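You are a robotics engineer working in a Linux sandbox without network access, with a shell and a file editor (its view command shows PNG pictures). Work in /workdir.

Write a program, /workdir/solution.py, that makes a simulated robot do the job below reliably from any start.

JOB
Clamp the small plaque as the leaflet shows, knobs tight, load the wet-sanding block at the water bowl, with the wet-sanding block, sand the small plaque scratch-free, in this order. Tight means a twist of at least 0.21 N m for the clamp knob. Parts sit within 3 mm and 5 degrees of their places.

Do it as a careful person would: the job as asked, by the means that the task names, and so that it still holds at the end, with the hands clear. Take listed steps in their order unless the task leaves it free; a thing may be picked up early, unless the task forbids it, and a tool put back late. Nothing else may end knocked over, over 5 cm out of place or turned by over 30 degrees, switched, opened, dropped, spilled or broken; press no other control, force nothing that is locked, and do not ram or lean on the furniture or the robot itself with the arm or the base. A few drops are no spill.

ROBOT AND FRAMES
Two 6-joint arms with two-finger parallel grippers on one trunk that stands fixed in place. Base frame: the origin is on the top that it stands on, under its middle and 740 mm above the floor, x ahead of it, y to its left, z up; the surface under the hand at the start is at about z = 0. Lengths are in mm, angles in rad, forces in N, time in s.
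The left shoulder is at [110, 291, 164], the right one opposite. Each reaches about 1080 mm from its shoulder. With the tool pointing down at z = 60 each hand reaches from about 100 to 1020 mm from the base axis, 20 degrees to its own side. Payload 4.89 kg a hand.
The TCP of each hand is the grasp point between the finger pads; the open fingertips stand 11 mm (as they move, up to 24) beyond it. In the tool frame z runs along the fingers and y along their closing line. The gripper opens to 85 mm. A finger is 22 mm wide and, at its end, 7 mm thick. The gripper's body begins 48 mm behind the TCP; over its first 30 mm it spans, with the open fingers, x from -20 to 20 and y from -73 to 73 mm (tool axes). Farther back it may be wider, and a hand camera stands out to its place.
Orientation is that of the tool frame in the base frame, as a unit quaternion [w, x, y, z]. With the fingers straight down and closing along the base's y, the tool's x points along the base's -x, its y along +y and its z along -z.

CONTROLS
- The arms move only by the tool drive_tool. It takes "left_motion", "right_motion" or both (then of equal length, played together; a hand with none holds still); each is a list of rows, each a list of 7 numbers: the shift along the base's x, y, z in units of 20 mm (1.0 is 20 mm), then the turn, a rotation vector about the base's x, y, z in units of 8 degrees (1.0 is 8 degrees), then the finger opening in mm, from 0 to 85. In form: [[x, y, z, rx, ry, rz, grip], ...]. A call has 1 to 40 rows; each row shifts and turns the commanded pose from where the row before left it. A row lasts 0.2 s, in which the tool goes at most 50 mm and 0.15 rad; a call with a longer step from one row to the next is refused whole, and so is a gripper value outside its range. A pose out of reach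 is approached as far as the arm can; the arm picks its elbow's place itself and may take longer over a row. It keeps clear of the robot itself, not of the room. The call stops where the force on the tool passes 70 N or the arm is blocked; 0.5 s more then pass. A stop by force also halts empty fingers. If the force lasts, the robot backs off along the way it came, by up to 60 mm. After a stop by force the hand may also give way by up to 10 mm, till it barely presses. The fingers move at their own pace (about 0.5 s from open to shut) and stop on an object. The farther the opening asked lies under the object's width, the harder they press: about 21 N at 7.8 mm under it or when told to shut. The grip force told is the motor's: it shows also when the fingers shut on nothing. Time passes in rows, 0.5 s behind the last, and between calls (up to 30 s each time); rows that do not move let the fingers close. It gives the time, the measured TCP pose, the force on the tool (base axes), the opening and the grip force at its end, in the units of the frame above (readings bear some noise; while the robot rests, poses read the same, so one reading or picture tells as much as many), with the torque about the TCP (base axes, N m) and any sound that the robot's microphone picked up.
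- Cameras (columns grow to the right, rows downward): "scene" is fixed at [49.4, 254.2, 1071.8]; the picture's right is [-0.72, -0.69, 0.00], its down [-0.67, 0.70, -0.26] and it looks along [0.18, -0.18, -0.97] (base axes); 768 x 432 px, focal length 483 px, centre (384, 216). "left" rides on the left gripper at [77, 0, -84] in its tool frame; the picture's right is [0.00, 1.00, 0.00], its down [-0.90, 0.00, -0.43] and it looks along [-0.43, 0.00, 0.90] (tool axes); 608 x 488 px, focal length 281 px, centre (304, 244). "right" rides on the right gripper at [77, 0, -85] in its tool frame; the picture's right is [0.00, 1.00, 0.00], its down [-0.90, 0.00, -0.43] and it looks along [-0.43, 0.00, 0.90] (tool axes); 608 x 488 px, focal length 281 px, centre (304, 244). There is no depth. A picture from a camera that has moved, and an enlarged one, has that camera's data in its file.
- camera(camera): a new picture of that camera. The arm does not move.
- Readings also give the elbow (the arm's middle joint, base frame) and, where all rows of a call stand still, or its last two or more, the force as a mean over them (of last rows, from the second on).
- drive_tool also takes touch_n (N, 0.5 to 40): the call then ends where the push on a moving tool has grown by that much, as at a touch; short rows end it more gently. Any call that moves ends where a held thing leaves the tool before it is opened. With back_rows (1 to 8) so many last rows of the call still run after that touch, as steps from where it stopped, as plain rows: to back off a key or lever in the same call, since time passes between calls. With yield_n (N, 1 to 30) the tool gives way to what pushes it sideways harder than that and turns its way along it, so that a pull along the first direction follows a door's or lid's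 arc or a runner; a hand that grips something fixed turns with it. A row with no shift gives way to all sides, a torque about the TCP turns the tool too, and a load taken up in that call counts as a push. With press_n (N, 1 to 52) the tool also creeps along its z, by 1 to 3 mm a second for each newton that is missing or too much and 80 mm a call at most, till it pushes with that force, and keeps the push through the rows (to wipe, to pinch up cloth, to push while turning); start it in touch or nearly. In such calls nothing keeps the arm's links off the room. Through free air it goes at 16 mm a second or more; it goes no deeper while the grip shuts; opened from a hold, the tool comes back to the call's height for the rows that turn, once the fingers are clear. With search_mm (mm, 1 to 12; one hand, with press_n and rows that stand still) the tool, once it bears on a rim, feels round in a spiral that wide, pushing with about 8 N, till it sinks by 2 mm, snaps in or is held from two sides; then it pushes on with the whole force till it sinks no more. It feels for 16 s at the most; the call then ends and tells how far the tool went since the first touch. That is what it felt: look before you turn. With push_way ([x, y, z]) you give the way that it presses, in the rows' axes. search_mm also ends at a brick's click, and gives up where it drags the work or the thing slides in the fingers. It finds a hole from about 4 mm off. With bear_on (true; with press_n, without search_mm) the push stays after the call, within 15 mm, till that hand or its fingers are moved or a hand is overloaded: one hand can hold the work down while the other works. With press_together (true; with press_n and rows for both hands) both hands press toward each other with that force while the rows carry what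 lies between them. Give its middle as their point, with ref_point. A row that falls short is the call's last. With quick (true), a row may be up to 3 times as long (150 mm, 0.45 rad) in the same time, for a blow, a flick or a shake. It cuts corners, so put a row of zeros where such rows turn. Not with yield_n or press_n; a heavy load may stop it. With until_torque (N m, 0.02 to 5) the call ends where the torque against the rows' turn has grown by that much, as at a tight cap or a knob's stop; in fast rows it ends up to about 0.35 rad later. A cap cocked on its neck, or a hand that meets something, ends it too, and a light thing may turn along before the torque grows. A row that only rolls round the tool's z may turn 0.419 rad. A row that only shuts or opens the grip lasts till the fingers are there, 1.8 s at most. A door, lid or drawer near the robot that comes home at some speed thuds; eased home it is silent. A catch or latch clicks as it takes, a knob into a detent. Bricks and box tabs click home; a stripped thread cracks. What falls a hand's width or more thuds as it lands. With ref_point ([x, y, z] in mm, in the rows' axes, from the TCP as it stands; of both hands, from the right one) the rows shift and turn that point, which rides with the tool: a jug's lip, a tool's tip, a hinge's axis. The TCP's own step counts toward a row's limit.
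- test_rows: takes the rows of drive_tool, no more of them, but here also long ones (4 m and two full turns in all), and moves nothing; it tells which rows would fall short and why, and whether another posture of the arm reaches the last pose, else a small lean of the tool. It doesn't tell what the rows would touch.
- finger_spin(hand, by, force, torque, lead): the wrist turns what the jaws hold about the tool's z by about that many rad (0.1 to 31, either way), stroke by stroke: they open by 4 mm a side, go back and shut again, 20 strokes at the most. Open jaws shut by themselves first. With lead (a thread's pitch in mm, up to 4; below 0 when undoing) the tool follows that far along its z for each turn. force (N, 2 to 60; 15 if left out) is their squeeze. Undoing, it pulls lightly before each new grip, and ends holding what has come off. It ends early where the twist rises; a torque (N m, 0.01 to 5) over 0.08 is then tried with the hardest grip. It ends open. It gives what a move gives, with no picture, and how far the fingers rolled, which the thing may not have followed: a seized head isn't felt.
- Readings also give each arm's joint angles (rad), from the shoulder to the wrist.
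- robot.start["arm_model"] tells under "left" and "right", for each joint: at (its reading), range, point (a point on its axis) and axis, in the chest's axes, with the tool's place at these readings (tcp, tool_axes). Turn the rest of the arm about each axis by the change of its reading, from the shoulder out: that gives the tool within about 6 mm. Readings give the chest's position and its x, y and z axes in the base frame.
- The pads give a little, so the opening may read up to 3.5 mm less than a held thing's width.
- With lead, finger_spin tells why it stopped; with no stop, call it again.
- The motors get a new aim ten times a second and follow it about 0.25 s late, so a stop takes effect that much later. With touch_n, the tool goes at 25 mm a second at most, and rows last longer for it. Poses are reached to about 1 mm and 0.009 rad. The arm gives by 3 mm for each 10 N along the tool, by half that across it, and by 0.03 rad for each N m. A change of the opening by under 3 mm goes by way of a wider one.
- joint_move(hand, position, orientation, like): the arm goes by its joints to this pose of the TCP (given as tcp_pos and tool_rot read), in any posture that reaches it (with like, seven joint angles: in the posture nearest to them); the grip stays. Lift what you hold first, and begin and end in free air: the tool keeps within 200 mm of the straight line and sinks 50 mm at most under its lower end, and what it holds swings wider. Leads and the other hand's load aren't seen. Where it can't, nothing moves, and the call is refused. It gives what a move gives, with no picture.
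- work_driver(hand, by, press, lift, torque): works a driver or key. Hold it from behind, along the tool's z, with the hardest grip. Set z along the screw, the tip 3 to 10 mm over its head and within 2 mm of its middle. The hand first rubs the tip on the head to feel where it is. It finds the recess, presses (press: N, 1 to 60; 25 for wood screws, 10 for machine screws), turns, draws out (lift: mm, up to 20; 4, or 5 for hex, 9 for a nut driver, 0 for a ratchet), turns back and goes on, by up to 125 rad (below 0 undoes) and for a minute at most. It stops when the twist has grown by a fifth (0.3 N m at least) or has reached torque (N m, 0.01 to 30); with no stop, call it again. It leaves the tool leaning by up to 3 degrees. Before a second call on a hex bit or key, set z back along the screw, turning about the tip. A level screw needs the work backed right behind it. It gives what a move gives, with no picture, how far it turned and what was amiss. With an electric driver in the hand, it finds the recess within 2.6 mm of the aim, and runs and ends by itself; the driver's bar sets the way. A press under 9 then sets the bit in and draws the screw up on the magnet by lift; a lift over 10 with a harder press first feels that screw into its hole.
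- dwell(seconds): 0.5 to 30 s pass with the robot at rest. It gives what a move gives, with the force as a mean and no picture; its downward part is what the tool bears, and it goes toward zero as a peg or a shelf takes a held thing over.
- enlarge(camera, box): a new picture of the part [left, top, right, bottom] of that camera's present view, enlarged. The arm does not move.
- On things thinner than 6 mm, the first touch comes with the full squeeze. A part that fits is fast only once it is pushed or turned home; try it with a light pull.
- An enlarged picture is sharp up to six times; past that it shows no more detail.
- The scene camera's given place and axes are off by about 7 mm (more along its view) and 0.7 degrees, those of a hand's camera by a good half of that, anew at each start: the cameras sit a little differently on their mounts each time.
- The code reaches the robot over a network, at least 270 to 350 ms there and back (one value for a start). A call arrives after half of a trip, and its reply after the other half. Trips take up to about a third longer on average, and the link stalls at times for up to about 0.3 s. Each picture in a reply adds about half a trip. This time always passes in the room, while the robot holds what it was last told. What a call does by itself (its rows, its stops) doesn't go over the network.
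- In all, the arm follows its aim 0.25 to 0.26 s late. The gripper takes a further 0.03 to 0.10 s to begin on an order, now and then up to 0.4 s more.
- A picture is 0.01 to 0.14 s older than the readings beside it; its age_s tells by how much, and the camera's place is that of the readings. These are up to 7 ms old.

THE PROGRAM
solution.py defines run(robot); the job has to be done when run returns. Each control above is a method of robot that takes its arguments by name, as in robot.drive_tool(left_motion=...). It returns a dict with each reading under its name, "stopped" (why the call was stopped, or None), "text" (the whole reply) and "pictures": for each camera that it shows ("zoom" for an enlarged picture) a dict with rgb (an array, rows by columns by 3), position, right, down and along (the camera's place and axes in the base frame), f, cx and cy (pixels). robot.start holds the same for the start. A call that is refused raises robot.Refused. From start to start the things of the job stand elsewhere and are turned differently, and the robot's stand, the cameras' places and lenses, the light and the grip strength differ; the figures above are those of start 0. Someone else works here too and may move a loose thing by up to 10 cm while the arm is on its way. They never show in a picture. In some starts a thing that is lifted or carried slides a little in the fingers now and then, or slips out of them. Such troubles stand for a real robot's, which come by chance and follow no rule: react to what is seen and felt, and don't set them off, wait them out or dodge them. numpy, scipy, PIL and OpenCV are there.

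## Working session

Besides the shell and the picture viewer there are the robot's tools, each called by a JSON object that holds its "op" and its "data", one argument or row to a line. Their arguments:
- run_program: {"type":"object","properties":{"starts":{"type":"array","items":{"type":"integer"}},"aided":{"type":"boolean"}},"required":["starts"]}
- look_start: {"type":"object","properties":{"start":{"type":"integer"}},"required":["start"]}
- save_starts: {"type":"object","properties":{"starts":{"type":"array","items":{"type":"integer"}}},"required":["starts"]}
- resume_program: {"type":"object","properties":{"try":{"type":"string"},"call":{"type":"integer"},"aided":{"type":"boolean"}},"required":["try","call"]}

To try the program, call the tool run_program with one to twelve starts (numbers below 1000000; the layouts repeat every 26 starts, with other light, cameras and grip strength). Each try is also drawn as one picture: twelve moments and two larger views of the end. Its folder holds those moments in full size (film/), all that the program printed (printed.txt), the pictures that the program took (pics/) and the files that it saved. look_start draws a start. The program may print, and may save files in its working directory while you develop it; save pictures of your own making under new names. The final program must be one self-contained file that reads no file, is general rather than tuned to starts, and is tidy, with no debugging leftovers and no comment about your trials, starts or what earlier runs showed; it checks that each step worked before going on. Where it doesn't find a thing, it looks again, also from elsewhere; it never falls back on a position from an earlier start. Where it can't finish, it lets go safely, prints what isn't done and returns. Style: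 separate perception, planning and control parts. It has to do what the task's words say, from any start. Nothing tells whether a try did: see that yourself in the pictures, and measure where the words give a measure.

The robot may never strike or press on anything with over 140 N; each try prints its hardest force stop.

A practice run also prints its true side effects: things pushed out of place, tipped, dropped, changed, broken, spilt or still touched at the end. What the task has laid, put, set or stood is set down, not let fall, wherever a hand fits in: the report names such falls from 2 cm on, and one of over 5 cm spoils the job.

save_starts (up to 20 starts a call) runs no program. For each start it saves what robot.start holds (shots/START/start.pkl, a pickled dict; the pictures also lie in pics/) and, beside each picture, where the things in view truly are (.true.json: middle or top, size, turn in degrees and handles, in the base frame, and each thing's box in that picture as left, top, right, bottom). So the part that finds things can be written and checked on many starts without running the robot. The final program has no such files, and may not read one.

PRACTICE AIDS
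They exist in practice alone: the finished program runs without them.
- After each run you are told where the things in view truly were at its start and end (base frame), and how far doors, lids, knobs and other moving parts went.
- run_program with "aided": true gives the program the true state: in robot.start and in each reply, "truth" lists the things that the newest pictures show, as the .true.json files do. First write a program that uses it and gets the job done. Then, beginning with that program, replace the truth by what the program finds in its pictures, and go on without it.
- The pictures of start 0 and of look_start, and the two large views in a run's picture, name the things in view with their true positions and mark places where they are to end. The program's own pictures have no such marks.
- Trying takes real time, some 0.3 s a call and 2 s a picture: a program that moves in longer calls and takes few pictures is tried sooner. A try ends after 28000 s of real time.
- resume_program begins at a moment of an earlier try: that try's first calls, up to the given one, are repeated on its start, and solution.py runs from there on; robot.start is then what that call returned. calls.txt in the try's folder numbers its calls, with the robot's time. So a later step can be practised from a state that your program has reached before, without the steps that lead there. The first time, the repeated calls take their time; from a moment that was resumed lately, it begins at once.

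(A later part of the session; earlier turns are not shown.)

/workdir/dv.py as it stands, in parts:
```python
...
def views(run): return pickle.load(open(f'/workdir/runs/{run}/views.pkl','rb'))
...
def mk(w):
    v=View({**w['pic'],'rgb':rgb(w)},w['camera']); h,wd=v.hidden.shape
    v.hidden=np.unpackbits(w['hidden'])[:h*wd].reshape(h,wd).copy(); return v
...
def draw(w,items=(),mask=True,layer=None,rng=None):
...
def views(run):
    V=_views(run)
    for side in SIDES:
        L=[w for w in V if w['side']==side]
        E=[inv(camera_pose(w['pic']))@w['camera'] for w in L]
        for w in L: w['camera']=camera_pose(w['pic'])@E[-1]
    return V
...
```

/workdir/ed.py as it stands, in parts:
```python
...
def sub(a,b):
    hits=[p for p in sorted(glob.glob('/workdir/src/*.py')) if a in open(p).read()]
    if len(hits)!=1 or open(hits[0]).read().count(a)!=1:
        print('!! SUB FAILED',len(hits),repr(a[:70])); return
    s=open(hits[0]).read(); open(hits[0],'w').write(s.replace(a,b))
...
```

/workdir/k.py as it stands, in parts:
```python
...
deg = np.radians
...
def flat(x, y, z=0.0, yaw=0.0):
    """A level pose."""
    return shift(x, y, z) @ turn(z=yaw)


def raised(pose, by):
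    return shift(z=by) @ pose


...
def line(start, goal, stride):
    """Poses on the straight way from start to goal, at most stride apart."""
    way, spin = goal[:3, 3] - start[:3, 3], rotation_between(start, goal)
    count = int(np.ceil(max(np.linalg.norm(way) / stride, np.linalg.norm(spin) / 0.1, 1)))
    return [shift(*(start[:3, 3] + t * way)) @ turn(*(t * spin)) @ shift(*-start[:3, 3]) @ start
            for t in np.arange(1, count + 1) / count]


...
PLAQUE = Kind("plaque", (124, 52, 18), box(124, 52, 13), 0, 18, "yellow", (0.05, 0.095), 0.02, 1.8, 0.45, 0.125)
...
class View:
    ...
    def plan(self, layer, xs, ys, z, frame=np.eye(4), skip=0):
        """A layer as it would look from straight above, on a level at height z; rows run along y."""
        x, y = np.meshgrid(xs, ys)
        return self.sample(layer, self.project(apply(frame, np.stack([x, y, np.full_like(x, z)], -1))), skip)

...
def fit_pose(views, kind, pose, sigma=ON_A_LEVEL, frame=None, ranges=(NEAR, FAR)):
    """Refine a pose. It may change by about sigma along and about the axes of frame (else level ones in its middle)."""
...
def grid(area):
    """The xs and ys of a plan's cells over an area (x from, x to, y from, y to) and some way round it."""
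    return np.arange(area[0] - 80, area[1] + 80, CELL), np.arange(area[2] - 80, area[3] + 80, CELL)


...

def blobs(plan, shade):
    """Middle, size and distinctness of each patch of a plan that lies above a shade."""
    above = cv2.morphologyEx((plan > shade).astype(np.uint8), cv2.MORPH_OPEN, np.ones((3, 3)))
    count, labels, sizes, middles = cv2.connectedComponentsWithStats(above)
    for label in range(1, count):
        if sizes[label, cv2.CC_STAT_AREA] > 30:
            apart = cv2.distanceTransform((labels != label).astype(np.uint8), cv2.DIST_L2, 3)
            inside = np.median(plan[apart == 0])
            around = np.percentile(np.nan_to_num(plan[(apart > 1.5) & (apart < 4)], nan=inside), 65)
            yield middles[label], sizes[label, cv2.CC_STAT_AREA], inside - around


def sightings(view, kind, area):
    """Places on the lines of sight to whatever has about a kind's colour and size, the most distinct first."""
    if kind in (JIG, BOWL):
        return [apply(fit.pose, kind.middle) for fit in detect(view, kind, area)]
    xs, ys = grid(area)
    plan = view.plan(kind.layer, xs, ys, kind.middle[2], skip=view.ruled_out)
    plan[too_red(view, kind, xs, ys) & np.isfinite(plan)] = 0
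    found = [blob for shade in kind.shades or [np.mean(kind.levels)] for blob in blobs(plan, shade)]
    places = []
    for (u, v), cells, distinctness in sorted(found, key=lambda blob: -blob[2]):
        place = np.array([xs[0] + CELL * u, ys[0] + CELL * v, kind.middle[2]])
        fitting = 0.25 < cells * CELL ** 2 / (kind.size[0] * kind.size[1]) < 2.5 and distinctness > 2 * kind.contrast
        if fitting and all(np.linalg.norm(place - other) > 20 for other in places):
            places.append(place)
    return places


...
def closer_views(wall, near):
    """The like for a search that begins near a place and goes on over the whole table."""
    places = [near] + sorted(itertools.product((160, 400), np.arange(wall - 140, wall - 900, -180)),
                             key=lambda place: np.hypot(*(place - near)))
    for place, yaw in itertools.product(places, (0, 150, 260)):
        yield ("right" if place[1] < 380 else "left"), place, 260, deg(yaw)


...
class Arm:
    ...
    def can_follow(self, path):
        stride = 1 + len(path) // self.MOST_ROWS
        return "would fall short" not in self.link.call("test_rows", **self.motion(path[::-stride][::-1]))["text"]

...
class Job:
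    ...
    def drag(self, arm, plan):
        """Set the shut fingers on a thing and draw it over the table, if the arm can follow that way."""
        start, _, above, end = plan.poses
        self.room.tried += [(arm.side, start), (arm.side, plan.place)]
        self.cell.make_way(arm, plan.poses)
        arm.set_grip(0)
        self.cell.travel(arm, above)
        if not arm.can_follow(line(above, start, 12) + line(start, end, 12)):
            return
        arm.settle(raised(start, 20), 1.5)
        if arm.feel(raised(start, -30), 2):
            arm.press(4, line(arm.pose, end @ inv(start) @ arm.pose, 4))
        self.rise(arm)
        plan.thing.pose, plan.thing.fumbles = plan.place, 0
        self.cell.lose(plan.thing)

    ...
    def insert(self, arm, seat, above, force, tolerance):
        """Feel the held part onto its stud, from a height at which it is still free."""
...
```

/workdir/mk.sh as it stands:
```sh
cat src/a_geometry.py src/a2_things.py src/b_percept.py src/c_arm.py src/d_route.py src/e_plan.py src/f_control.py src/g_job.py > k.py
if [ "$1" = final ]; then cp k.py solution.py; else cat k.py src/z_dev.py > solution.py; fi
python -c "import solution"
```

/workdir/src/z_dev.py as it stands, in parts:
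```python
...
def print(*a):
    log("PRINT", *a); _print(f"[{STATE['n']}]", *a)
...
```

```bash
cd /workdir && cat src/f_control.py; cat src/z_dev.py; cat dv.py
```

```text
# ----------------------------------------------------------------------------
# Control
# ----------------------------------------------------------------------------

WALL_DOUBT = 8.0    # of the side wall's place, till the camera that sees it is calibrated


class Link:
    """The line to the robot. It keeps the newest readings."""

    def __init__(self, robot):
        self.robot, self.readings = robot, robot.start

    def call(self, control, **arguments):
        try:
            reply = getattr(self.robot, control)(**arguments)
        except self.robot.Refused as refusal:
            raise Setback(f"the robot refused {control}: {refusal}") from refusal
        if control not in ("camera", "test_rows"):
            self.readings = reply
        return reply


class Arm:
    """One arm: its readings, what it holds and its elementary moves."""
    MOST_ROWS = 40

    def __init__(self, link, side):
        self.link, self.side = link, side
        self.grip = 85.0
        self.thing = None    # what it holds,
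        self.hold = None     # and that thing's pose in the tool frame
        self.mount = inv(self.pose) @ camera_pose(link.readings["pictures"][side])

    @property
    def pose(self):
        w, x, y, z = self.link.readings[f"{self.side}_tool_rot"]
        return shift(*self.link.readings[f"{self.side}_tcp_pos"]) @ turn(*Rotation.from_quat([x, y, z, w]).as_rotvec())

    @property
    def width(self):
        return float(np.clip(self.link.readings[f"{self.side}_width"], 0, 85))

    @property
    def holding(self):
        return self.thing is not None and abs(self.width - grip_width(self.thing.kind, inv(self.hold))) < 5

    def motion(self, poses):
        """The rows that lead through poses, as an argument for the robot."""
        rows = [[*((b[:3, 3] - a[:3, 3]) / 20).tolist(), *(rotation_between(a, b) / deg(8)).tolist(), self.grip]
                for a, b in zip([self.pose, *poses], poses)]
        return {f"{self.side}_motion": rows}

    def drive(self, poses, **options):
        """Go through poses. Gives the robot's reason if it stopped at a touch or at the end of a search."""
        for first in range(0, len(poses), self.MOST_ROWS):
            reply = self.link.call("drive_tool", **self.motion(poses[first:first + self.MOST_ROWS]), **options)
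            stopped = reply["stopped"] or ""
            if self.thing and ("left the tool" in stopped or not self.holding):
                self.thing.pose = self.pose @ self.hold
                raise Slip(f"the {self.thing.kind.name} slipped out of the fingers")
            if stopped and (not options or "passed its limit" in stopped or "blocked" in stopped):
                raise Setback(f"the {self.side} arm stopped: {stopped}")
            if stopped:
                return stopped
        return None

    def can_follow(self, path):
        stride = 1 + len(path) // self.MOST_ROWS
        return "would fall short" not in self.link.call("test_rows", **self.motion(path[::-stride][::-1]))["text"]

    def move(self, goal, stride=12.0):
        self.drive(line(self.pose, goal, stride))

    def settle(self, goal, tolerance=0.7):
        """Move to a goal nearby and make up for what is missing."""
        for _ in range(5):
            self.move(goal)
            if distance(self.pose, goal) < tolerance and angle(self.pose, goal) < 0.01:
                return
        if distance(self.pose, goal) > 2.5:
            raise Setback(f"the {self.side} hand does not get to its place")

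    def feel(self, goal, touch, stride=2.5):
        """Go slowly towards a goal till the hand touches something. Tells whether it did."""
        return self.drive(line(self.pose, goal, stride), touch_n=touch) is not None

    def press(self, force, poses=None, **options):
        """Bear down with a force while going through poses, or standing still."""
        self.drive(poses or [self.pose] * 3, press_n=force, push_way=[0, 0, -1], **options)

    def set_grip(self, opening):
        if opening != self.grip:
            self.grip = float(opening)
            self.drive([self.pose])

    def let_go(self):
        thing, self.thing = self.thing, None
        thing.pose = self.pose @ self.hold
        self.set_grip(opening_for(thing.kind, inv(self.hold)))
        return thing

    def spin(self, way, **options):
        """Screw what is between the fingers down (way 1) or off (-1). Gives why it stopped and how far it turned."""
        stopped, rolled = None, 0.0
        while not stopped and rolled < 1.5 * THREAD_ANGLE:
            reply = self.link.call("finger_spin", hand=self.side, by=way * 19, lead=way * THREAD_PITCH, **options)
            stopped, rolled = reply["stopped"], rolled + max(abs(reply["fingers rolled"]), 1.0)
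        self.grip = self.width
        return stopped or "", rolled


class Cell:
    """Both arms in their surroundings: getting about, looking, and keeping the room's model up to date."""

    def __init__(self, robot):
        self.link = Link(robot)
        self.arms = {side: Arm(self.link, side) for side in SIDES}
        self.room = Room(np.inf, Leaflet(shift(380), np.inf))    # till the leaflet is seen, keep off the whole back
        self.views = [self.view_of(self.arms[side], robot.start["pictures"][side]) for side in SIDES]
        left_arm = self.spheres(self.arms["left"])
        self.room.wall = (find_wall(self.views[1]) or (left_arm[:, 1] + left_arm[:, 3]).max() + 18) - WALL_DOUBT
        self.jig = self.pocket = None
        self.lost = []

    def other(self, arm):
        return self.arms[other_side(arm.side)]

    @staticmethod
    def spheres(arm):
        return ArmShape(arm.side, arm.pose, arm.width).all[0]

    def mover(self, arm):
        load = load_spheres(arm.thing.kind, arm.hold) if arm.thing else None
        return Mover(arm.side, self.room, arm.width, load, self.spheres(self.other(arm)), (arm.thing,))

    def try_travel(self, arm, goal):
        """Go to a goal by a clear way, if there is one as things stand."""
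        if distance(arm.pose, goal) < 2 and angle(arm.pose, goal) < 0.02:
            return True
        for path in itertools.islice(self.mover(arm).routes(arm.pose, goal), 5):
            if arm.can_follow(path):
                arm.drive(path)
                return distance(arm.pose, goal) < 12 and angle(arm.pose, goal) < 0.1
        return False

    def travel(self, arm, goal):
        """Go to a goal; the other arm makes way if it has to."""
        if self.mover(arm).margin([goal]) >= 0 and self.try_travel(arm, goal):
            return
        alone = replace(self.mover(arm), other=column(other_side(arm.side)))
        self.make_way(arm, next(alone.routes(arm.pose, goal), [goal])[::-3])
        if not self.try_travel(arm, goal):
            raise Setback(f"the {arm.side} arm finds no clear way")

    def make_way(self, arm, poses, may_retreat=True):
        """Park the other arm clear of this one's poses. If this one bars its way, it gives way first."""
        idle = self.other(arm)
        spheres = self.mover(arm).shape(poses).all.reshape(-1, 4)
        choices = parking_poses(self.mover(idle), idle.pose, spheres)[:5]
        if any(self.try_travel(idle, pose) for pose in choices[:1 if may_retreat else 5]):
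            return
        if not (may_retreat and choices):
            raise Setback(f"the {idle.side} arm cannot make way")
        alone = replace(self.mover(idle), other=column(arm.side))
        self.make_way(idle, next(alone.routes(idle.pose, choices[0]), choices[:1])[::-3], False)
        self.make_way(arm, poses, False)

    def view_of(self, arm, picture):
        """A view in which the robot, the wall and the leaflet are marked as hidden."""
        view = View(picture, arm.pose @ arm.mount)
        view.hide_spheres(ArmShape(arm.side, arm.pose).trunk[0])
        view.hide_spheres(np.concatenate([self.spheres(self.other(arm)), POLE]))
        for body in gripper_bodies(arm.width):
            view.hide(apply(arm.pose, body))
        if np.isfinite(self.room.leaflet.doubt):
            self.rule_out_fixtures(view)
        return view

    def rule_out_fixtures(self, view):
        view.rule_out(self.room.leaflet.corners())
        view.rule_out([(x, self.room.wall + 15, z) for x in (-300, 900) for z in (0, 250)])

    def look(self, arm):
        return self.view_of(arm, self.link.call("camera", camera=arm.side)["pictures"][arm.side])

    def look_from(self, viewpoints, most=np.inf):
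        """Views from those viewpoints (side, place, height, yaw) that can be reached, taken as they are asked for."""
        for side, place, height, yaw in viewpoints:
            pose = vantage(side, self.room, place, height, yaw)
            if pose is None or most == 0:
                continue
            try:
                self.travel(self.arms[side], pose)
                self.arms[side].set_grip(85)
            except Setback:
                continue
            most -= 1
            yield self.look(self.arms[side])

    def look_across(self, arm, pose):
        """A view of a place from a quarter turn further round than the hand stands, if it can be had."""
        yaws = yaw_and_tilt(arm.pose)[0] + deg([90, -90, 180])
        return list(self.look_from(((arm.side, pose[:2, 3], pose[2, 3] + 130, yaw) for yaw in yaws), 1))

    def look_over_jig(self):
        """Views of the jig from both its long sides."""
        return [view for yaw in yaw_of(self.jig) + deg([90, -90])
                for view in self.look_from(((side, self.jig[:2, 3], 150, yaw) for side in SIDES), 1)]

    def explore(self):
        """Look over the table for the leaflet and the things of the job."""
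        for arm in self.arms.values():
            self.try_travel(arm, raised(arm.pose, max(380 - arm.pose[2, 3], 0)))
        for slant in (0, -30, 30):
            self.views += self.look_from(overviews(self.room.wall, slant))
            leaflet = find_leaflet(self.views)
            if leaflet:
                self.room.leaflet = leaflet
                for view in self.views:
                    self.rule_out_fixtures(view)
                break
        for kind, count in ((JIG, 1), (JAW, 2), (KNOB, 2), (PLAQUE, 1), (BLOCK, 1), (BOWL, 1)):
            fits = [fit for view in self.views for fit in detect(view, kind, self.table_area())]
            self.room.things += [Thing(kind, fit.pose) for fit in best_attested(fits)[:count]]
        self.room.cloth = find_cloth(self.views, self.table_area())

    def table_area(self):
        return 0, 560, self.room.wall - 900, self.room.wall - 40

    def lose(self, thing):
        if thing not in self.lost:
            self.room.things.remove(thing)
            self.lost.append(thing)

    def loose(self, kind):
        """The loose things of a kind. What is lost is searched for first."""
        if not any(thing.kind is kind and thing.loose for thing in self.room.things + self.lost):
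            self.lost.append(Thing(kind, flat(280, self.room.wall - 450)))
        while self.lost:
            self.search(self.lost[0])
            self.room.things.append(self.lost.pop(0))
        return [thing for thing in self.room.things if thing.kind is kind and thing.loose]

    def search(self, thing):
        """Find a thing's pose anew: spot it from above, then look at it from all sides.

        The longer that takes, the poorer a fit will do.
        """
        kind, glimpses, best = thing.kind, [], Fit(thing.kind, thing.pose, 0, 0)
        for count, view in enumerate(self.look_from(closer_views(self.room.wall, thing.middle[:2]))):
            bar = max(0.8 - 0.03 * count, 0.6)
            self.views.append(view)
            places = sightings(self.without_twins(view, kind), kind, self.table_area())[:6]
            glimpses += [(locate([view], kind, place, self.room.levels(place)).merit, place, view) for place in places]
            glimpses.sort(key=lambda glimpse: -glimpse[0])
            for merit, place, first in glimpses[:2]:
                if merit > bar > best.merit:
                    glimpses = [glimpse for glimpse in glimpses if np.linalg.norm(glimpse[1] - place) > 15]
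                    best = max(best, self.inspect(kind, place, first), key=lambda fit: fit.merit)
            if best.merit >= bar:
                thing.pose = nearest_twin(kind, best.pose, thing.pose)
                return
        raise Failure(f"no {kind.name} was found")

    def inspect(self, kind, place, first):
        """The fit of a thing near a place, seen from all sides. It has no merit if that thing is known already."""
        views = [self.without_twins(view, kind) for view in self.look_from(views_round(place), 4)]
        fit = locate([first, *views], kind, place, self.room.levels(place))
        known = any(t.kind is kind and distance(t.pose, fit.pose) < 10 for t in self.room.things)
        return fit if len(views) >= 2 and not known else replace(fit, seen=0)

    def without_twins(self, view, kind):
        """A view in which the known things of a kind are ruled out."""
        for thing in self.room.things:
            if thing.kind is kind:
                view.rule_out(thing.corners())
        return view

    def calibrate(self):
        """Measure each hand camera's mount, and where exactly the jig and the wall are."""
        jig = self.loose(JIG)[0]
        poses = []
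        for side in SIDES[::-1]:
            views = list(self.look_from(calibration_views(side, jig.pose)))
            if len(views) >= 3:
                error, fit = calibrate(views, jig.pose)
                if fit.good:
                    self.arms[side].mount = self.arms[side].mount @ error
                    poses += [fit.pose] * len(views)
                    if side == "left":
                        self.views[1].camera = self.views[1].camera @ error
                        self.room.wall = find_wall(self.views[1]) or self.room.wall
        if not poses:
            self.lose(jig)
            raise Setback("the jig could not be measured")
        self.jig = jig.pose = flat(*np.mean(poses, 0)[:3, 3], yaw_of(np.mean(poses, 0)))
        jig.loose = False
        self.room.things += [Thing(STUD, self.jig @ shift(x), False) for x in (STUD_AT, -STUD_AT)]

    def measure_pocket(self):
        """Measure the place between the jaws: they have some play and turn with their knobs."""
        views = self.look_over_jig()
        jaws, knobs = ([thing for thing in self.room.things if thing.kind is kind] for kind in (JAW, KNOB))
        for view, knob in itertools.product(views, knobs):
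            view.hide(knob.corners())
        for jaw in jaws if views else ():
            fit = fit_pose(views, JAW, jaw.pose, ON_ITS_PINS)
            if fit.good:
                jaw.pose = fit.pose
        self.pocket = pocket_between(jaws)

    def confirm(self, arm, thing):
        """Look at a thing from close by and bring its pose up to date. Tells by how far that changed.

        The more often a search has led to the thing, the poorer a fit will do.
        """
        before = thing.pose
        fit = fit_pose([self.look(arm)], thing.kind, before, ranges=(NEAR, FAR, VERY_FAR))
        if fit.seen < 0.3 or fit.support < np.clip(0.8 - 0.1 * thing.fumbles, 0.5, 0.7):
            self.lose(thing)
            raise Setback(f"the {thing.kind.name} is no longer where it was")
        thing.pose = nearest_twin(thing.kind, fit.pose, before)
        return distance(before, thing.pose) + thing.kind.size[0] / 2 * angle(before, thing.pose)

    def check_hold(self, arm):
        """Look how the held thing sits in the fingers."""
        fit = fit_held(self.look(arm), arm.thing.kind, arm.pose, arm.hold)
        if fit.good:
            arm.hold = inv(arm.pose) @ fit.pose


# ---- development only
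import pickle, time, traceback, sys
np.set_printoptions(precision=1, suppress=True, linewidth=220)
LOG = []; SAVED = []; STATE = {"n": 0, "truth": {}}
def log(*a):
    LOG.append(" ".join(str(x) for x in a))
def ps(p):
    y, t = yaw_and_tilt(p) if p[2, 2] < 0 else (yaw_of(p), Rotation.from_matrix((turn(z=-yaw_of(p)) @ p)[:3, :3]).as_rotvec())
    return f"({p[0,3]:.1f},{p[1,3]:.1f},{p[2,3]:.1f}|{np.degrees(y):.1f}|{np.degrees(t[0]):.1f},{np.degrees(t[1]):.1f})"
_print = print
def print(*a):
    log("PRINT", *a); _print(f"[{STATE['n']}]", *a)
_call = Link.call
def call(self, control, **k):
    STATE["n"] += 1
    r = _call(self, control, **k)
    side = k.get("hand") or k.get("camera") or ("left" if "left_motion" in k else "right")
    opts = {a: b for a, b in k.items() if "motion" not in a and a != "push_way"}
    rows = len(k.get(side + "_motion", []))
    if control == "camera":
        STATE["pic"] = r["pictures"][side]
        if r.get("truth"): STATE["truth"] = r["truth"]
        log(STATE["n"], "camera", side)
    elif control == "test_rows":
        if "would fall short" in r["text"] or STATE["n"] < 3: log(STATE["n"], "test", side, r["text"][:300].replace("\n", " | "))
    else:
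        extra = " | ".join(l for l in r["text"].split("\n") if not l.startswith(("left_", "right_", "chest", "t:", "stops so far")) and "joints allow" not in l)
        w, x, y, z = r[side + "_tool_rot"]
        p = shift(*r[side + "_tcp_pos"]) @ turn(*Rotation.from_quat([x, y, z, w]).as_rotvec())
        log(STATE["n"], f"t{r['t']:.0f}", control[:5], side[0], rows, opts or "", ps(p), "f", r[side + "_wrist_force"], "w", r[side + "_width"], extra[:230].replace("; the commanded pose now lies on the row's line, as far along as the tool got", "").replace("; the commanded pose is now the measured one", ""))
    return r
Link.call = call
_view_of = Cell.view_of
def view_of(self, arm, picture):
    v = _view_of(self, arm, picture)
    v.n = STATE["n"]
    ok, jpg = cv2.imencode(".png", np.asarray(picture["rgb"])[..., ::-1])
    SAVED.append(dict(n=STATE["n"], side=arm.side, png=jpg, pic={a: b for a, b in picture.items() if a != "rgb"}, camera=v.camera, hidden=np.packbits(v.hidden),
                      tool=arm.pose, mount=arm.mount, width=arm.width, truth=STATE["truth"], held=arm.thing and arm.thing.kind.name, hold=arm.hold, jig=getattr(self, "jig", None),
                      by=sys._getframe(2).f_code.co_name, things=[(t.kind.name, t.pose, t.loose) for t in self.room.things]))
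    return v
Cell.view_of = view_of
def true_of(kind, pose):
    c = [t for t in (STATE["truth"] or []) if t["name"].split()[-1] == kind.name.split()[-1]]
    if not c: return ""
    t = min(c, key=lambda t: np.hypot(*(pose[:2, 3] - t["centre"][:2])))
    return f"true {t['centre']} {t.get('yaw')} {t.get('tilt', '')} mid {apply(pose, [0, 0, kind.size[2] / 2])}"
_fit_pose = fit_pose
def fit_pose(views, kind, pose, *a, **k):
    f = _fit_pose(views, kind, pose, *a, **k)
    by = sys._getframe(1).f_code.co_name
    if by in ("verify", "confirm", "measure_pocket"):
        log("  fit", by, kind.name, ps(pose), "->", ps(f.pose), f"seen {f.seen:.2f} sup {f.support:.2f}", true_of(kind, f.pose))
    return f
_fit_held = fit_held
def fit_held(view, kind, tool, hold):
    f = _fit_held(view, kind, tool, hold)
    log("  fit check_hold", kind.name, ps(tool @ hold), "->", ps(f.pose), f"seen {f.seen:.2f} sup {f.support:.2f}", true_of(kind, f.pose))
    return f
_locate = locate
def locate(views, kind, near, levels):
    f = _locate(views, kind, near, levels)
    log("  fit locate", kind.name, near, levels, "->", ps(f.pose), "up", f.pose[2, :3], f"seen {f.seen:.2f} sup {f.support:.2f}", true_of(kind, f.pose))
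    return f
_haze = haze_share
def haze_share(views, pose):
    h = _haze(views, pose); log("  haze", h); return h
_calibrate = calibrate
def calibrate(views, jig):
    e, f = _calibrate(views, jig)
    log("  calib", len(views), e[:3, 3], 1000 * Rotation.from_matrix(e[:3, :3]).as_rotvec(), ps(f.pose), f"{f.seen:.2f} {f.support:.2f}")
    return e, f
def traced(cls, name):
    old = getattr(cls, name)
    def new(self, *a, **k):
        log(">>", name, *[x.side if isinstance(x, Arm) else x.name if isinstance(x, Kind) else f"{x.thing.kind.name} cost {x.cost:.1f}{' RELAY' * (x.attitude is not None)} grasp {ps(x.grasp)}" if isinstance(x, Plan) else x if isinstance(x, (str, bool)) else "" for x in a])
        r = old(self, *a, **k)
        if name == "measure_pocket": log("  pocket", ps(self.pocket), "jig", ps(self.jig), "wall now", self.room.wall)
        if name in ("explore",): log("  things", [(t.kind.name, ps(t.pose)) for t in self.room.things], "cloth", len(self.room.cloth), self.room.cloth.min(0, initial=999), self.room.cloth.max(0, initial=-999), "wall", self.room.wall, "leaflet", ps(self.room.leaflet.pose), self.room.leaflet.doubt)
        return r
    setattr(cls, name, new)
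for c, names in ((Cell, ("explore", "search", "make_way", "measure_pocket")), (Job, ("persist", "take", "drag", "bring", "put_down", "insert", "lay_in"))):
    for n in names: traced(c, n)
import os
START = int(os.getcwd().split("start")[-1]) if "start" in os.getcwd() else 0
RNG = np.random.default_rng(START); DROPS = {}
if START >= 800000:
    # practice: shove things up against the pole or an arm's foot first
    _fetch = Job.fetch; SHOVED = set()
    def shove(self, thing):
        room = self.room
        self.cell.lose(thing); self.cell.loose(thing.kind)
        x, y, r = min([(0, 0, 46), (60, 420, 77), (60, -420, 77)], key=lambda c: np.hypot(*(thing.middle[:2] - c[:2])) - c[2])
        way = apply(turn(z=RNG.uniform(-0.25, 0.25)), unit(np.array([x, y, 0]) - thing.middle * [1, 1, 0]))
        best = 0
        for length in range(2, 200, 2):
            place = shift(*(length * way)) @ thing.pose
            if Thing(thing.kind, place).distance([x, y, 5]) < r or room.thing_gap(load_spheres(thing.kind, place)[None], (thing,))[0] < 1 or place[0, 3] < 25: break
            best = length
        for length in range(best, 10, -4):
            place = shift(*(length * way)) @ thing.pose; plans = []
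            for side in SIDES:
                for w, cost in touches(room, Thing(thing.kind, place), side):
                    grasp = inv(place) @ w[0]; ws = [raised(thing.pose @ grasp, b) for b in (0, 45, 90)]
                    cost += strain(dragger(side, room, thing).margins(ws)[None])[0]
                    plans.append(Plan(thing, grasp, cost, None, side, [*ws, w[0]], place, True))
            for plan in workable(room, plans, 4):
                self.drag(self.cell.arms[plan.side], plan)
                if thing in self.cell.lost:
                    print("SHOVED", thing.kind.name, place[:2, 3], "of", best, length); return
    def fetch(self, kind, stages):
        if kind not in SHOVED and kind in (PLAQUE, JAW):
            SHOVED.add(kind)
            things = self.cell.loose(kind)
            shove(self, min(things, key=lambda t: np.hypot(*t.middle[:2])))
        return _fetch(self, kind, stages)
    Job.fetch = fetch
elif START >= 600000:
    # practice: make it drag things
    _fetch = Job.fetch; DRAGGED = set()
    def fetch(self, kind, stages):
        if kind not in DRAGGED and kind in ((PLAQUE,) if START < 700000 else (PLAQUE, JAW, KNOB)):
            DRAGGED.add(kind)
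            for thing in self.cell.loose(kind): thing.fumbles = 5
        return _fetch(self, kind, stages)
    Job.fetch = fetch
elif START >= 100000:
    # practice: let things fall on purpose
    WHAT = {1: (KNOB,), 2: (JAW,), 3: (PLAQUE,), 4: (BLOCK,), 5: (KNOB, JAW, PLAQUE, BLOCK)}[START // 100000]
    _drive = Arm.drive
    def drive(self, poses, **options):
        by = sys._getframe(1).f_code.co_name
        if self.thing and self.thing.kind in WHAT and by == "try_travel" and self.thing.upright and DROPS.get(self.thing.kind, 0) < (3 if len(WHAT) == 1 else 1) and RNG.random() < 0.7:
            kind = self.thing.kind; DROPS[kind] = DROPS.get(kind, 0) + 1
            cut = int(RNG.integers(1, len(poses) + 1)) if RNG.random() < 0.7 else len(poses)
            _drive(self, poses[:cut])
            tilt = RNG.choice([-1, 1]) * RNG.uniform(0, {KNOB: 40, BLOCK: 35}.get(kind, 8))
            _drive(self, line(self.pose, self.pose @ turn(y=deg(tilt)), 10))
            log("DROP", kind.name, ps(self.pose)); self.grip = 85.0
            _drive(self, [self.pose] * 2)
        return _drive(self, poses, **options)
    Arm.drive = drive
_run = run
def run(robot):
    t0 = time.process_time()
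    try:
        _run(robot)
    except Exception:
        print(traceback.format_exc()[-900:])
    finally:
        log("calls", STATE["n"], "cpu", round(time.process_time() - t0), "MB", __import__("resource").getrusage(0).ru_maxrss // 1024)
        open("log.txt", "w").write("\n".join(LOG) + "\n")
        pickle.dump(SAVED, open("views.pkl", "wb"))
from k import *
import pickle,glob,sys
from util import mont
np.set_printoptions(precision=2,suppress=True,linewidth=200)
def views(run): return pickle.load(open(f'/workdir/runs/{run}/views.pkl','rb'))
def rgb(w): return cv2.imdecode(w['png'],1)[...,::-1]
def mk(w):
    v=View({**w['pic'],'rgb':rgb(w)},w['camera']); h,wd=v.hidden.shape
    v.hidden=np.unpackbits(w['hidden'])[:h*wd].reshape(h,wd).copy(); return v
KINDS={k.name.split()[-1]:k for k in (JAW,KNOB,PLAQUE,BLOCK,BOWL)}
def truths(w,kind):
    out=[]
    for t in w['truth'] or []:
        if t['name'].split()[-1]==kind.name.split()[-1]:
            out.append(flat(*t['centre'],deg(t.get('yaw',0)))@shift(z=-{JAW:6,KNOB:10,PLAQUE:9,BLOCK:21,BOWL:22}[kind]))
    return out
def draw(w,items=(),mask=True,layer=None,rng=None):
    v=mk(w); im=rgb(w)[...,::-1].copy()
    if layer:
        L=LAYERS[layer](*np.moveaxis(v.rgb,-1,0)); im=cv2.cvtColor((np.clip((L-rng[0])/(rng[1]-rng[0]),0,1)*255).astype('uint8'),cv2.COLOR_GRAY2BGR)
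    if mask:
        c,_=cv2.findContours(v.hidden,cv2.RETR_LIST,cv2.CHAIN_APPROX_NONE); cv2.drawContours(im,c,-1,(0,0,255),1)
    for kind,pose in items:
        for p in v.project(apply(pose,kind.silhouette(apply(inv(pose),v.camera[:3,3]))[0])): 
            if np.abs(p).max()<2000: cv2.circle(im,(int(round(p[0])),int(round(p[1]))),1,(0,255,0),-1)
    cv2.putText(im,f"{w['n']} {w['by']}",(5,18),0,.6,(0,255,255),2)
    return im
_views=views
def views(run):
    V=_views(run)
    for side in SIDES:
        L=[w for w in V if w['side']==side]
        E=[inv(camera_pose(w['pic']))@w['camera'] for w in L]
        for w in L: w['camera']=camera_pose(w['pic'])@E[-1]
    return V
def views(run,recal=True):
    V=_views(run)
    for side in SIDES:
        L=[w for w in V if w['side']==side]
        for w in L: w['camera']=w['tool']@L[0]['mount']
        C=[w for w in L if w['by']=='look_from' and w['things'] and w['jig'] is None]
        if len(C)<3: continue
        J=[p for n,p,l in C[0]['things'] if n=='jig'][0]
        e,f=calibrate([mk(w) for w in C],J)
        if VERB: print(run,side,len(C),e[:3,3],1000*Rotation.from_matrix(e[:3,:3]).as_rotvec(),f.pose[:2,3],np.degrees(yaw_of(f.pose)).round(2),round(f.support,2))
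        for w in L: w['camera']=w['camera']@e
    return V
VERB=False
```

```bash
cd /workdir && cat util.py | head -30; cat > t58.py <<'E'
from dv import *
V=[w for w in views('044_start800009') if w['n']>=400]
P=flat(35,311,0,deg(2))
ims=[draw(w,[(PLAQUE,P)]) for w in V[:12]]
import numpy as np
rows=[np.hstack(ims[i:i+3]) for i in range(0,12,3)]
cv2.imwrite('v/a.png',cv2.resize(np.vstack(rows),None,fx=.75,fy=.75,interpolation=cv2.INTER_AREA))
E
python t58.py
```

```text
import pickle,json,cv2,numpy as np,glob,os
def load(s): return pickle.load(open(f'/workdir/shots/{s}/start.pkl','rb'))
def truth(s):
    out={}
    for c in ('scene','left','right'):
        p=f'/workdir/shots/{s}/pics/000_{c}.true.json'
        if os.path.exists(p):
            for t in json.load(open(p))['things']: out[(t['name'],tuple(t['centre']))]=t
    return list(out.values())
def pic(path):
    path=path.replace('.png','').replace('.json','')
    d=json.load(open(path+'.json'))
    for k in ('position','right','down','along'): d[k]=np.array(d[k],float)
    d['rgb']=cv2.imread(path+'.png')[:,:,::-1].copy()
    return d
def ray(p,u,v): return p['along']+p['right']*(u-p['cx'])/p['f']+p['down']*(v-p['cy'])/p['f']
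def onz(p,u,v,z=0):
    d=ray(p,u,v); return p['position']+d*(z-p['position'][2])/d[2]
def proj(p,X):
    X=np.asarray(X,float)-p['position']; w=X@p['along']
    return np.stack([p['cx']+p['f']*(X@p['right'])/w,p['cy']+p['f']*(X@p['down'])/w],-1)
def mont(files,cols,out,scale=1):
    ims=[cv2.imread(f) if isinstance(f,str) else f for f in files]
    ims=[cv2.resize(i,None,fx=scale,fy=scale,interpolation=cv2.INTER_AREA) for i in ims]
    h=max(i.shape[0] for i in ims); w=max(i.shape[1] for i in ims)
    ims=[cv2.copyMakeBorder(i,0,h-i.shape[0],0,w-i.shape[1],0) for i in ims]
    while len(ims)%cols: ims.append(ims[0]*0)
    cv2.imwrite(out,np.vstack([np.hstack(ims[k:k+cols]) for k in range(0,len(ims),cols)]))
```

View /workdir/v/a.png

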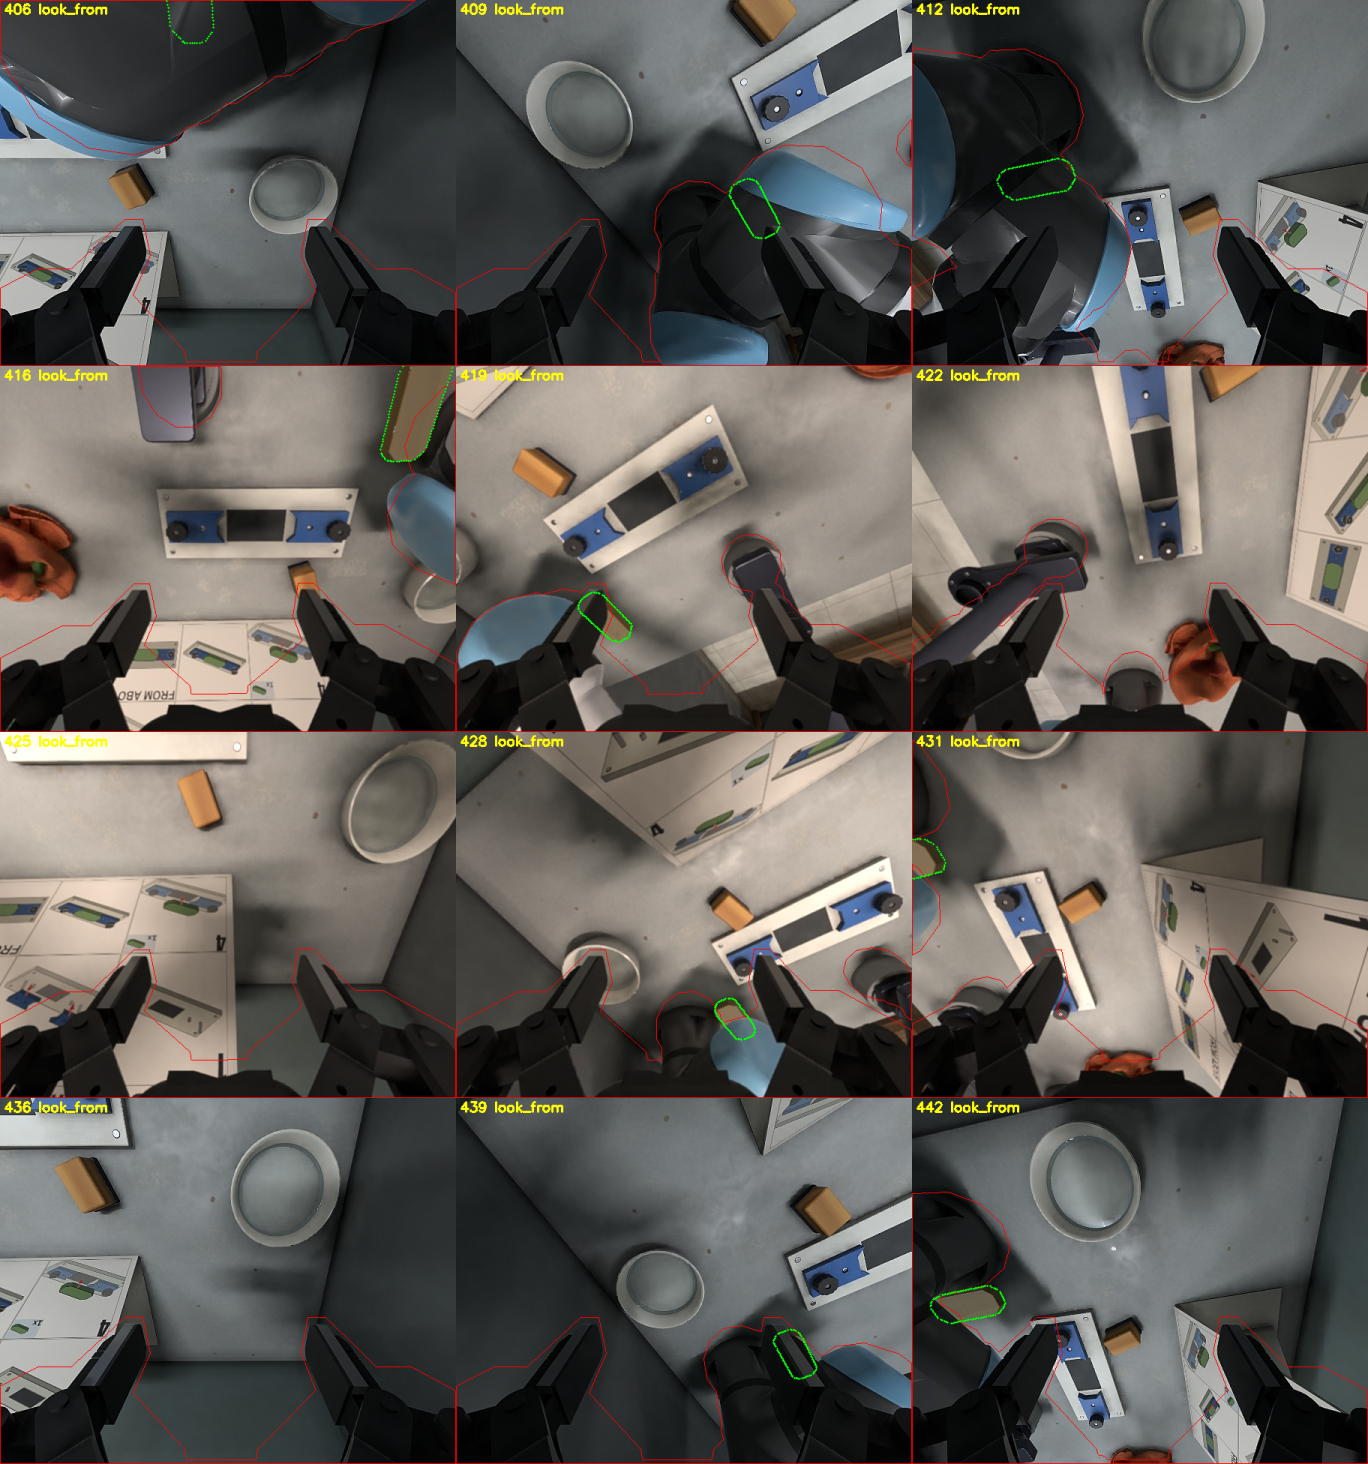

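```bash
cd /workdir && cat > t59.py <<'E'
from dv import *
V={w['n']:w for w in views('044_start800009') if w['n']>=400}
P=flat(35,311,0,deg(2))
out=[]
for n in (416,428,442):
    w=V[n]; v=mk(w)
    print(n,sightings(v,PLAQUE,(0,560,-300,560)))
    f=fit_pose([v],PLAQUE,P); print(f.seen,f.support)
    xs,ys=grid((0,150,250,370))
    pl=v.plan('yellow',xs,ys,9); rd=v.plan('red',xs,ys,9)
    print('yellow',np.nanmedian(v.plan('yellow',np.arange(-20,90,3.),np.arange(295,325,3.),18)),'red',np.nanmedian(v.plan('red',np.arange(-20,90,3.),np.arange(295,325,3.),18)))
    out.append(np.vstack([draw(w),draw(w,layer='yellow',rng=(0,.2))]))
cv2.imwrite('v/a.png',cv2.resize(np.hstack(out),None,fx=.8,fy=.8,interpolation=cv2.INTER_AREA))
E
python t59.py
```

```text
416 []
0.48 1.0
yellow 0.13149801 red 0.055162244
428 [array([288.89, 197.14,   9.  ])]
0.31 1.0
yellow 0.12262739 red 0.051175237
442 []
0.42 0.9285714285714286
yellow 0.12532577 red 0.051277857
```

View /workdir/v/a.png

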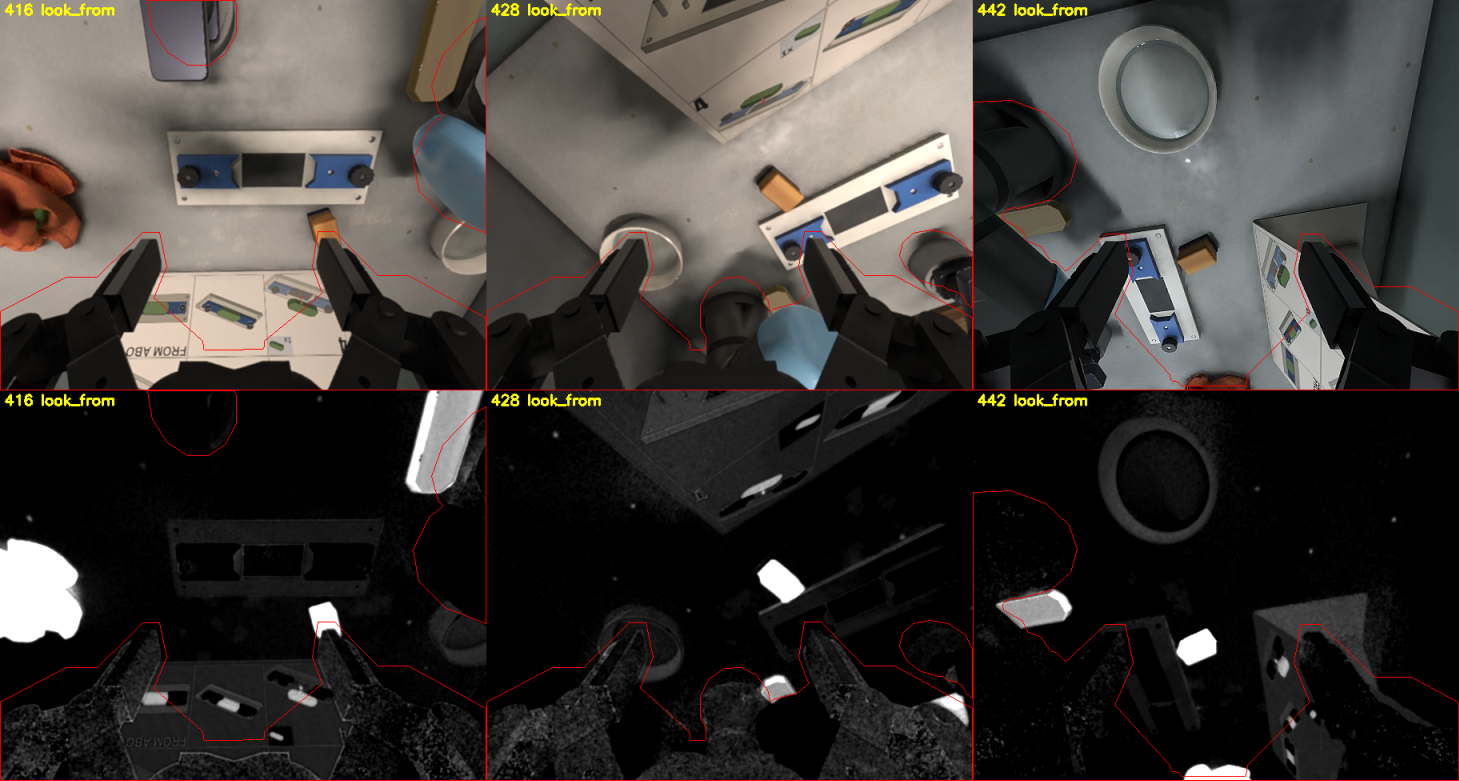

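```bash
cd /workdir && cat ed.py && cat > e16.py <<'E'
import sys; sys.path.insert(0,'/workdir')
from ed import *
sub('''def blobs(plan, shade):
    """Middle, size and distinctness of each patch of a plan that lies above a shade."""
''','''def blobs(plan, shade, dark):
    """Middle, size and distinctness of each patch of a plan that lies above a shade.

    A dark patch does not stand out from what is hidden, for the robot is dark too.
    """
''')
sub('''np.nan_to_num(plan[(apart > 1.5) & (apart < 4)], nan=inside), 65)''','''np.nan_to_num(plan[(apart > 1.5) & (apart < 4)], nan=inside * dark), 65)''')
sub('''    found = [blob for shade in kind.shades or [np.mean(kind.levels)] for blob in blobs(plan, shade)]
''','''    shades = kind.shades or [np.mean(kind.levels)]
    found = [blob for shade in shades for blob in blobs(plan, shade, kind.layer == "dark")]
''')
sub('''    """The like for a search that begins near a place and goes on over the whole table."""
    places = [near] + sorted(itertools.product((160, 400), np.arange(wall - 140, wall - 900, -180)),
                             key=lambda place: np.hypot(*(place - near)))
    for place, yaw in itertools.product(places, (0, 150, 260)):
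''','''    """The like for a search that begins near a place, goes on over the whole table and comes back."""
    places = sorted(itertools.product((160, 400), np.arange(wall - 140, wall - 900, -180)),
                    key=lambda place: np.hypot(*(place - near)))
    for place, yaw in itertools.product([near, *places, near], (0, 150, 260)):
''')
sub('''        if not arm.can_follow(line(above, start, 12) + line(start, end, 12)):
''','''        if not arm.can_follow(line(above, start, 12) + line(start, end, 12) + line(end, raised(end, 70), 12)):
''')
E
python e16.py; sh mk.sh; python t59.py; ls t5[0-7].py; grep -l "sightings" t*.py
```

```text
import glob
def sub(a,b):
    hits=[p for p in sorted(glob.glob('/workdir/src/*.py')) if a in open(p).read()]
    if len(hits)!=1 or open(hits[0]).read().count(a)!=1:
        print('!! SUB FAILED',len(hits),repr(a[:70])); return
    s=open(hits[0]).read(); open(hits[0],'w').write(s.replace(a,b))
def between(a,b,new):
    """replace from the start of a up to (not including) b"""
    hits=[p for p in sorted(glob.glob('/workdir/src/*.py')) if a in open(p).read()]
    if len(hits)!=1: print('!! BETWEEN FAILED',len(hits),repr(a[:70])); return
    s=open(hits[0]).read(); i=s.index(a); j=s.index(b,i+1) if b else len(s)
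    open(hits[0],'w').write(s[:i]+new+s[j:])
416 [array([ 34.53, 303.84,   9.  ])]
0.48 1.0
yellow 0.13149801 red 0.055162244
428 [array([288.89, 197.14,   9.  ]), array([ 70.21, 308.66,   9.  ])]
0.31 1.0
yellow 0.12262739 red 0.051175237
442 [array([ 48.72, 312.68,   9.  ])]
0.42 0.9285714285714286
yellow 0.12532577 red 0.051277857
t50.py
t51.py
t52.py
t53.py
t54.py
t55.py
t56.py
t57.py
t26.py
t28.py
t59.py
```

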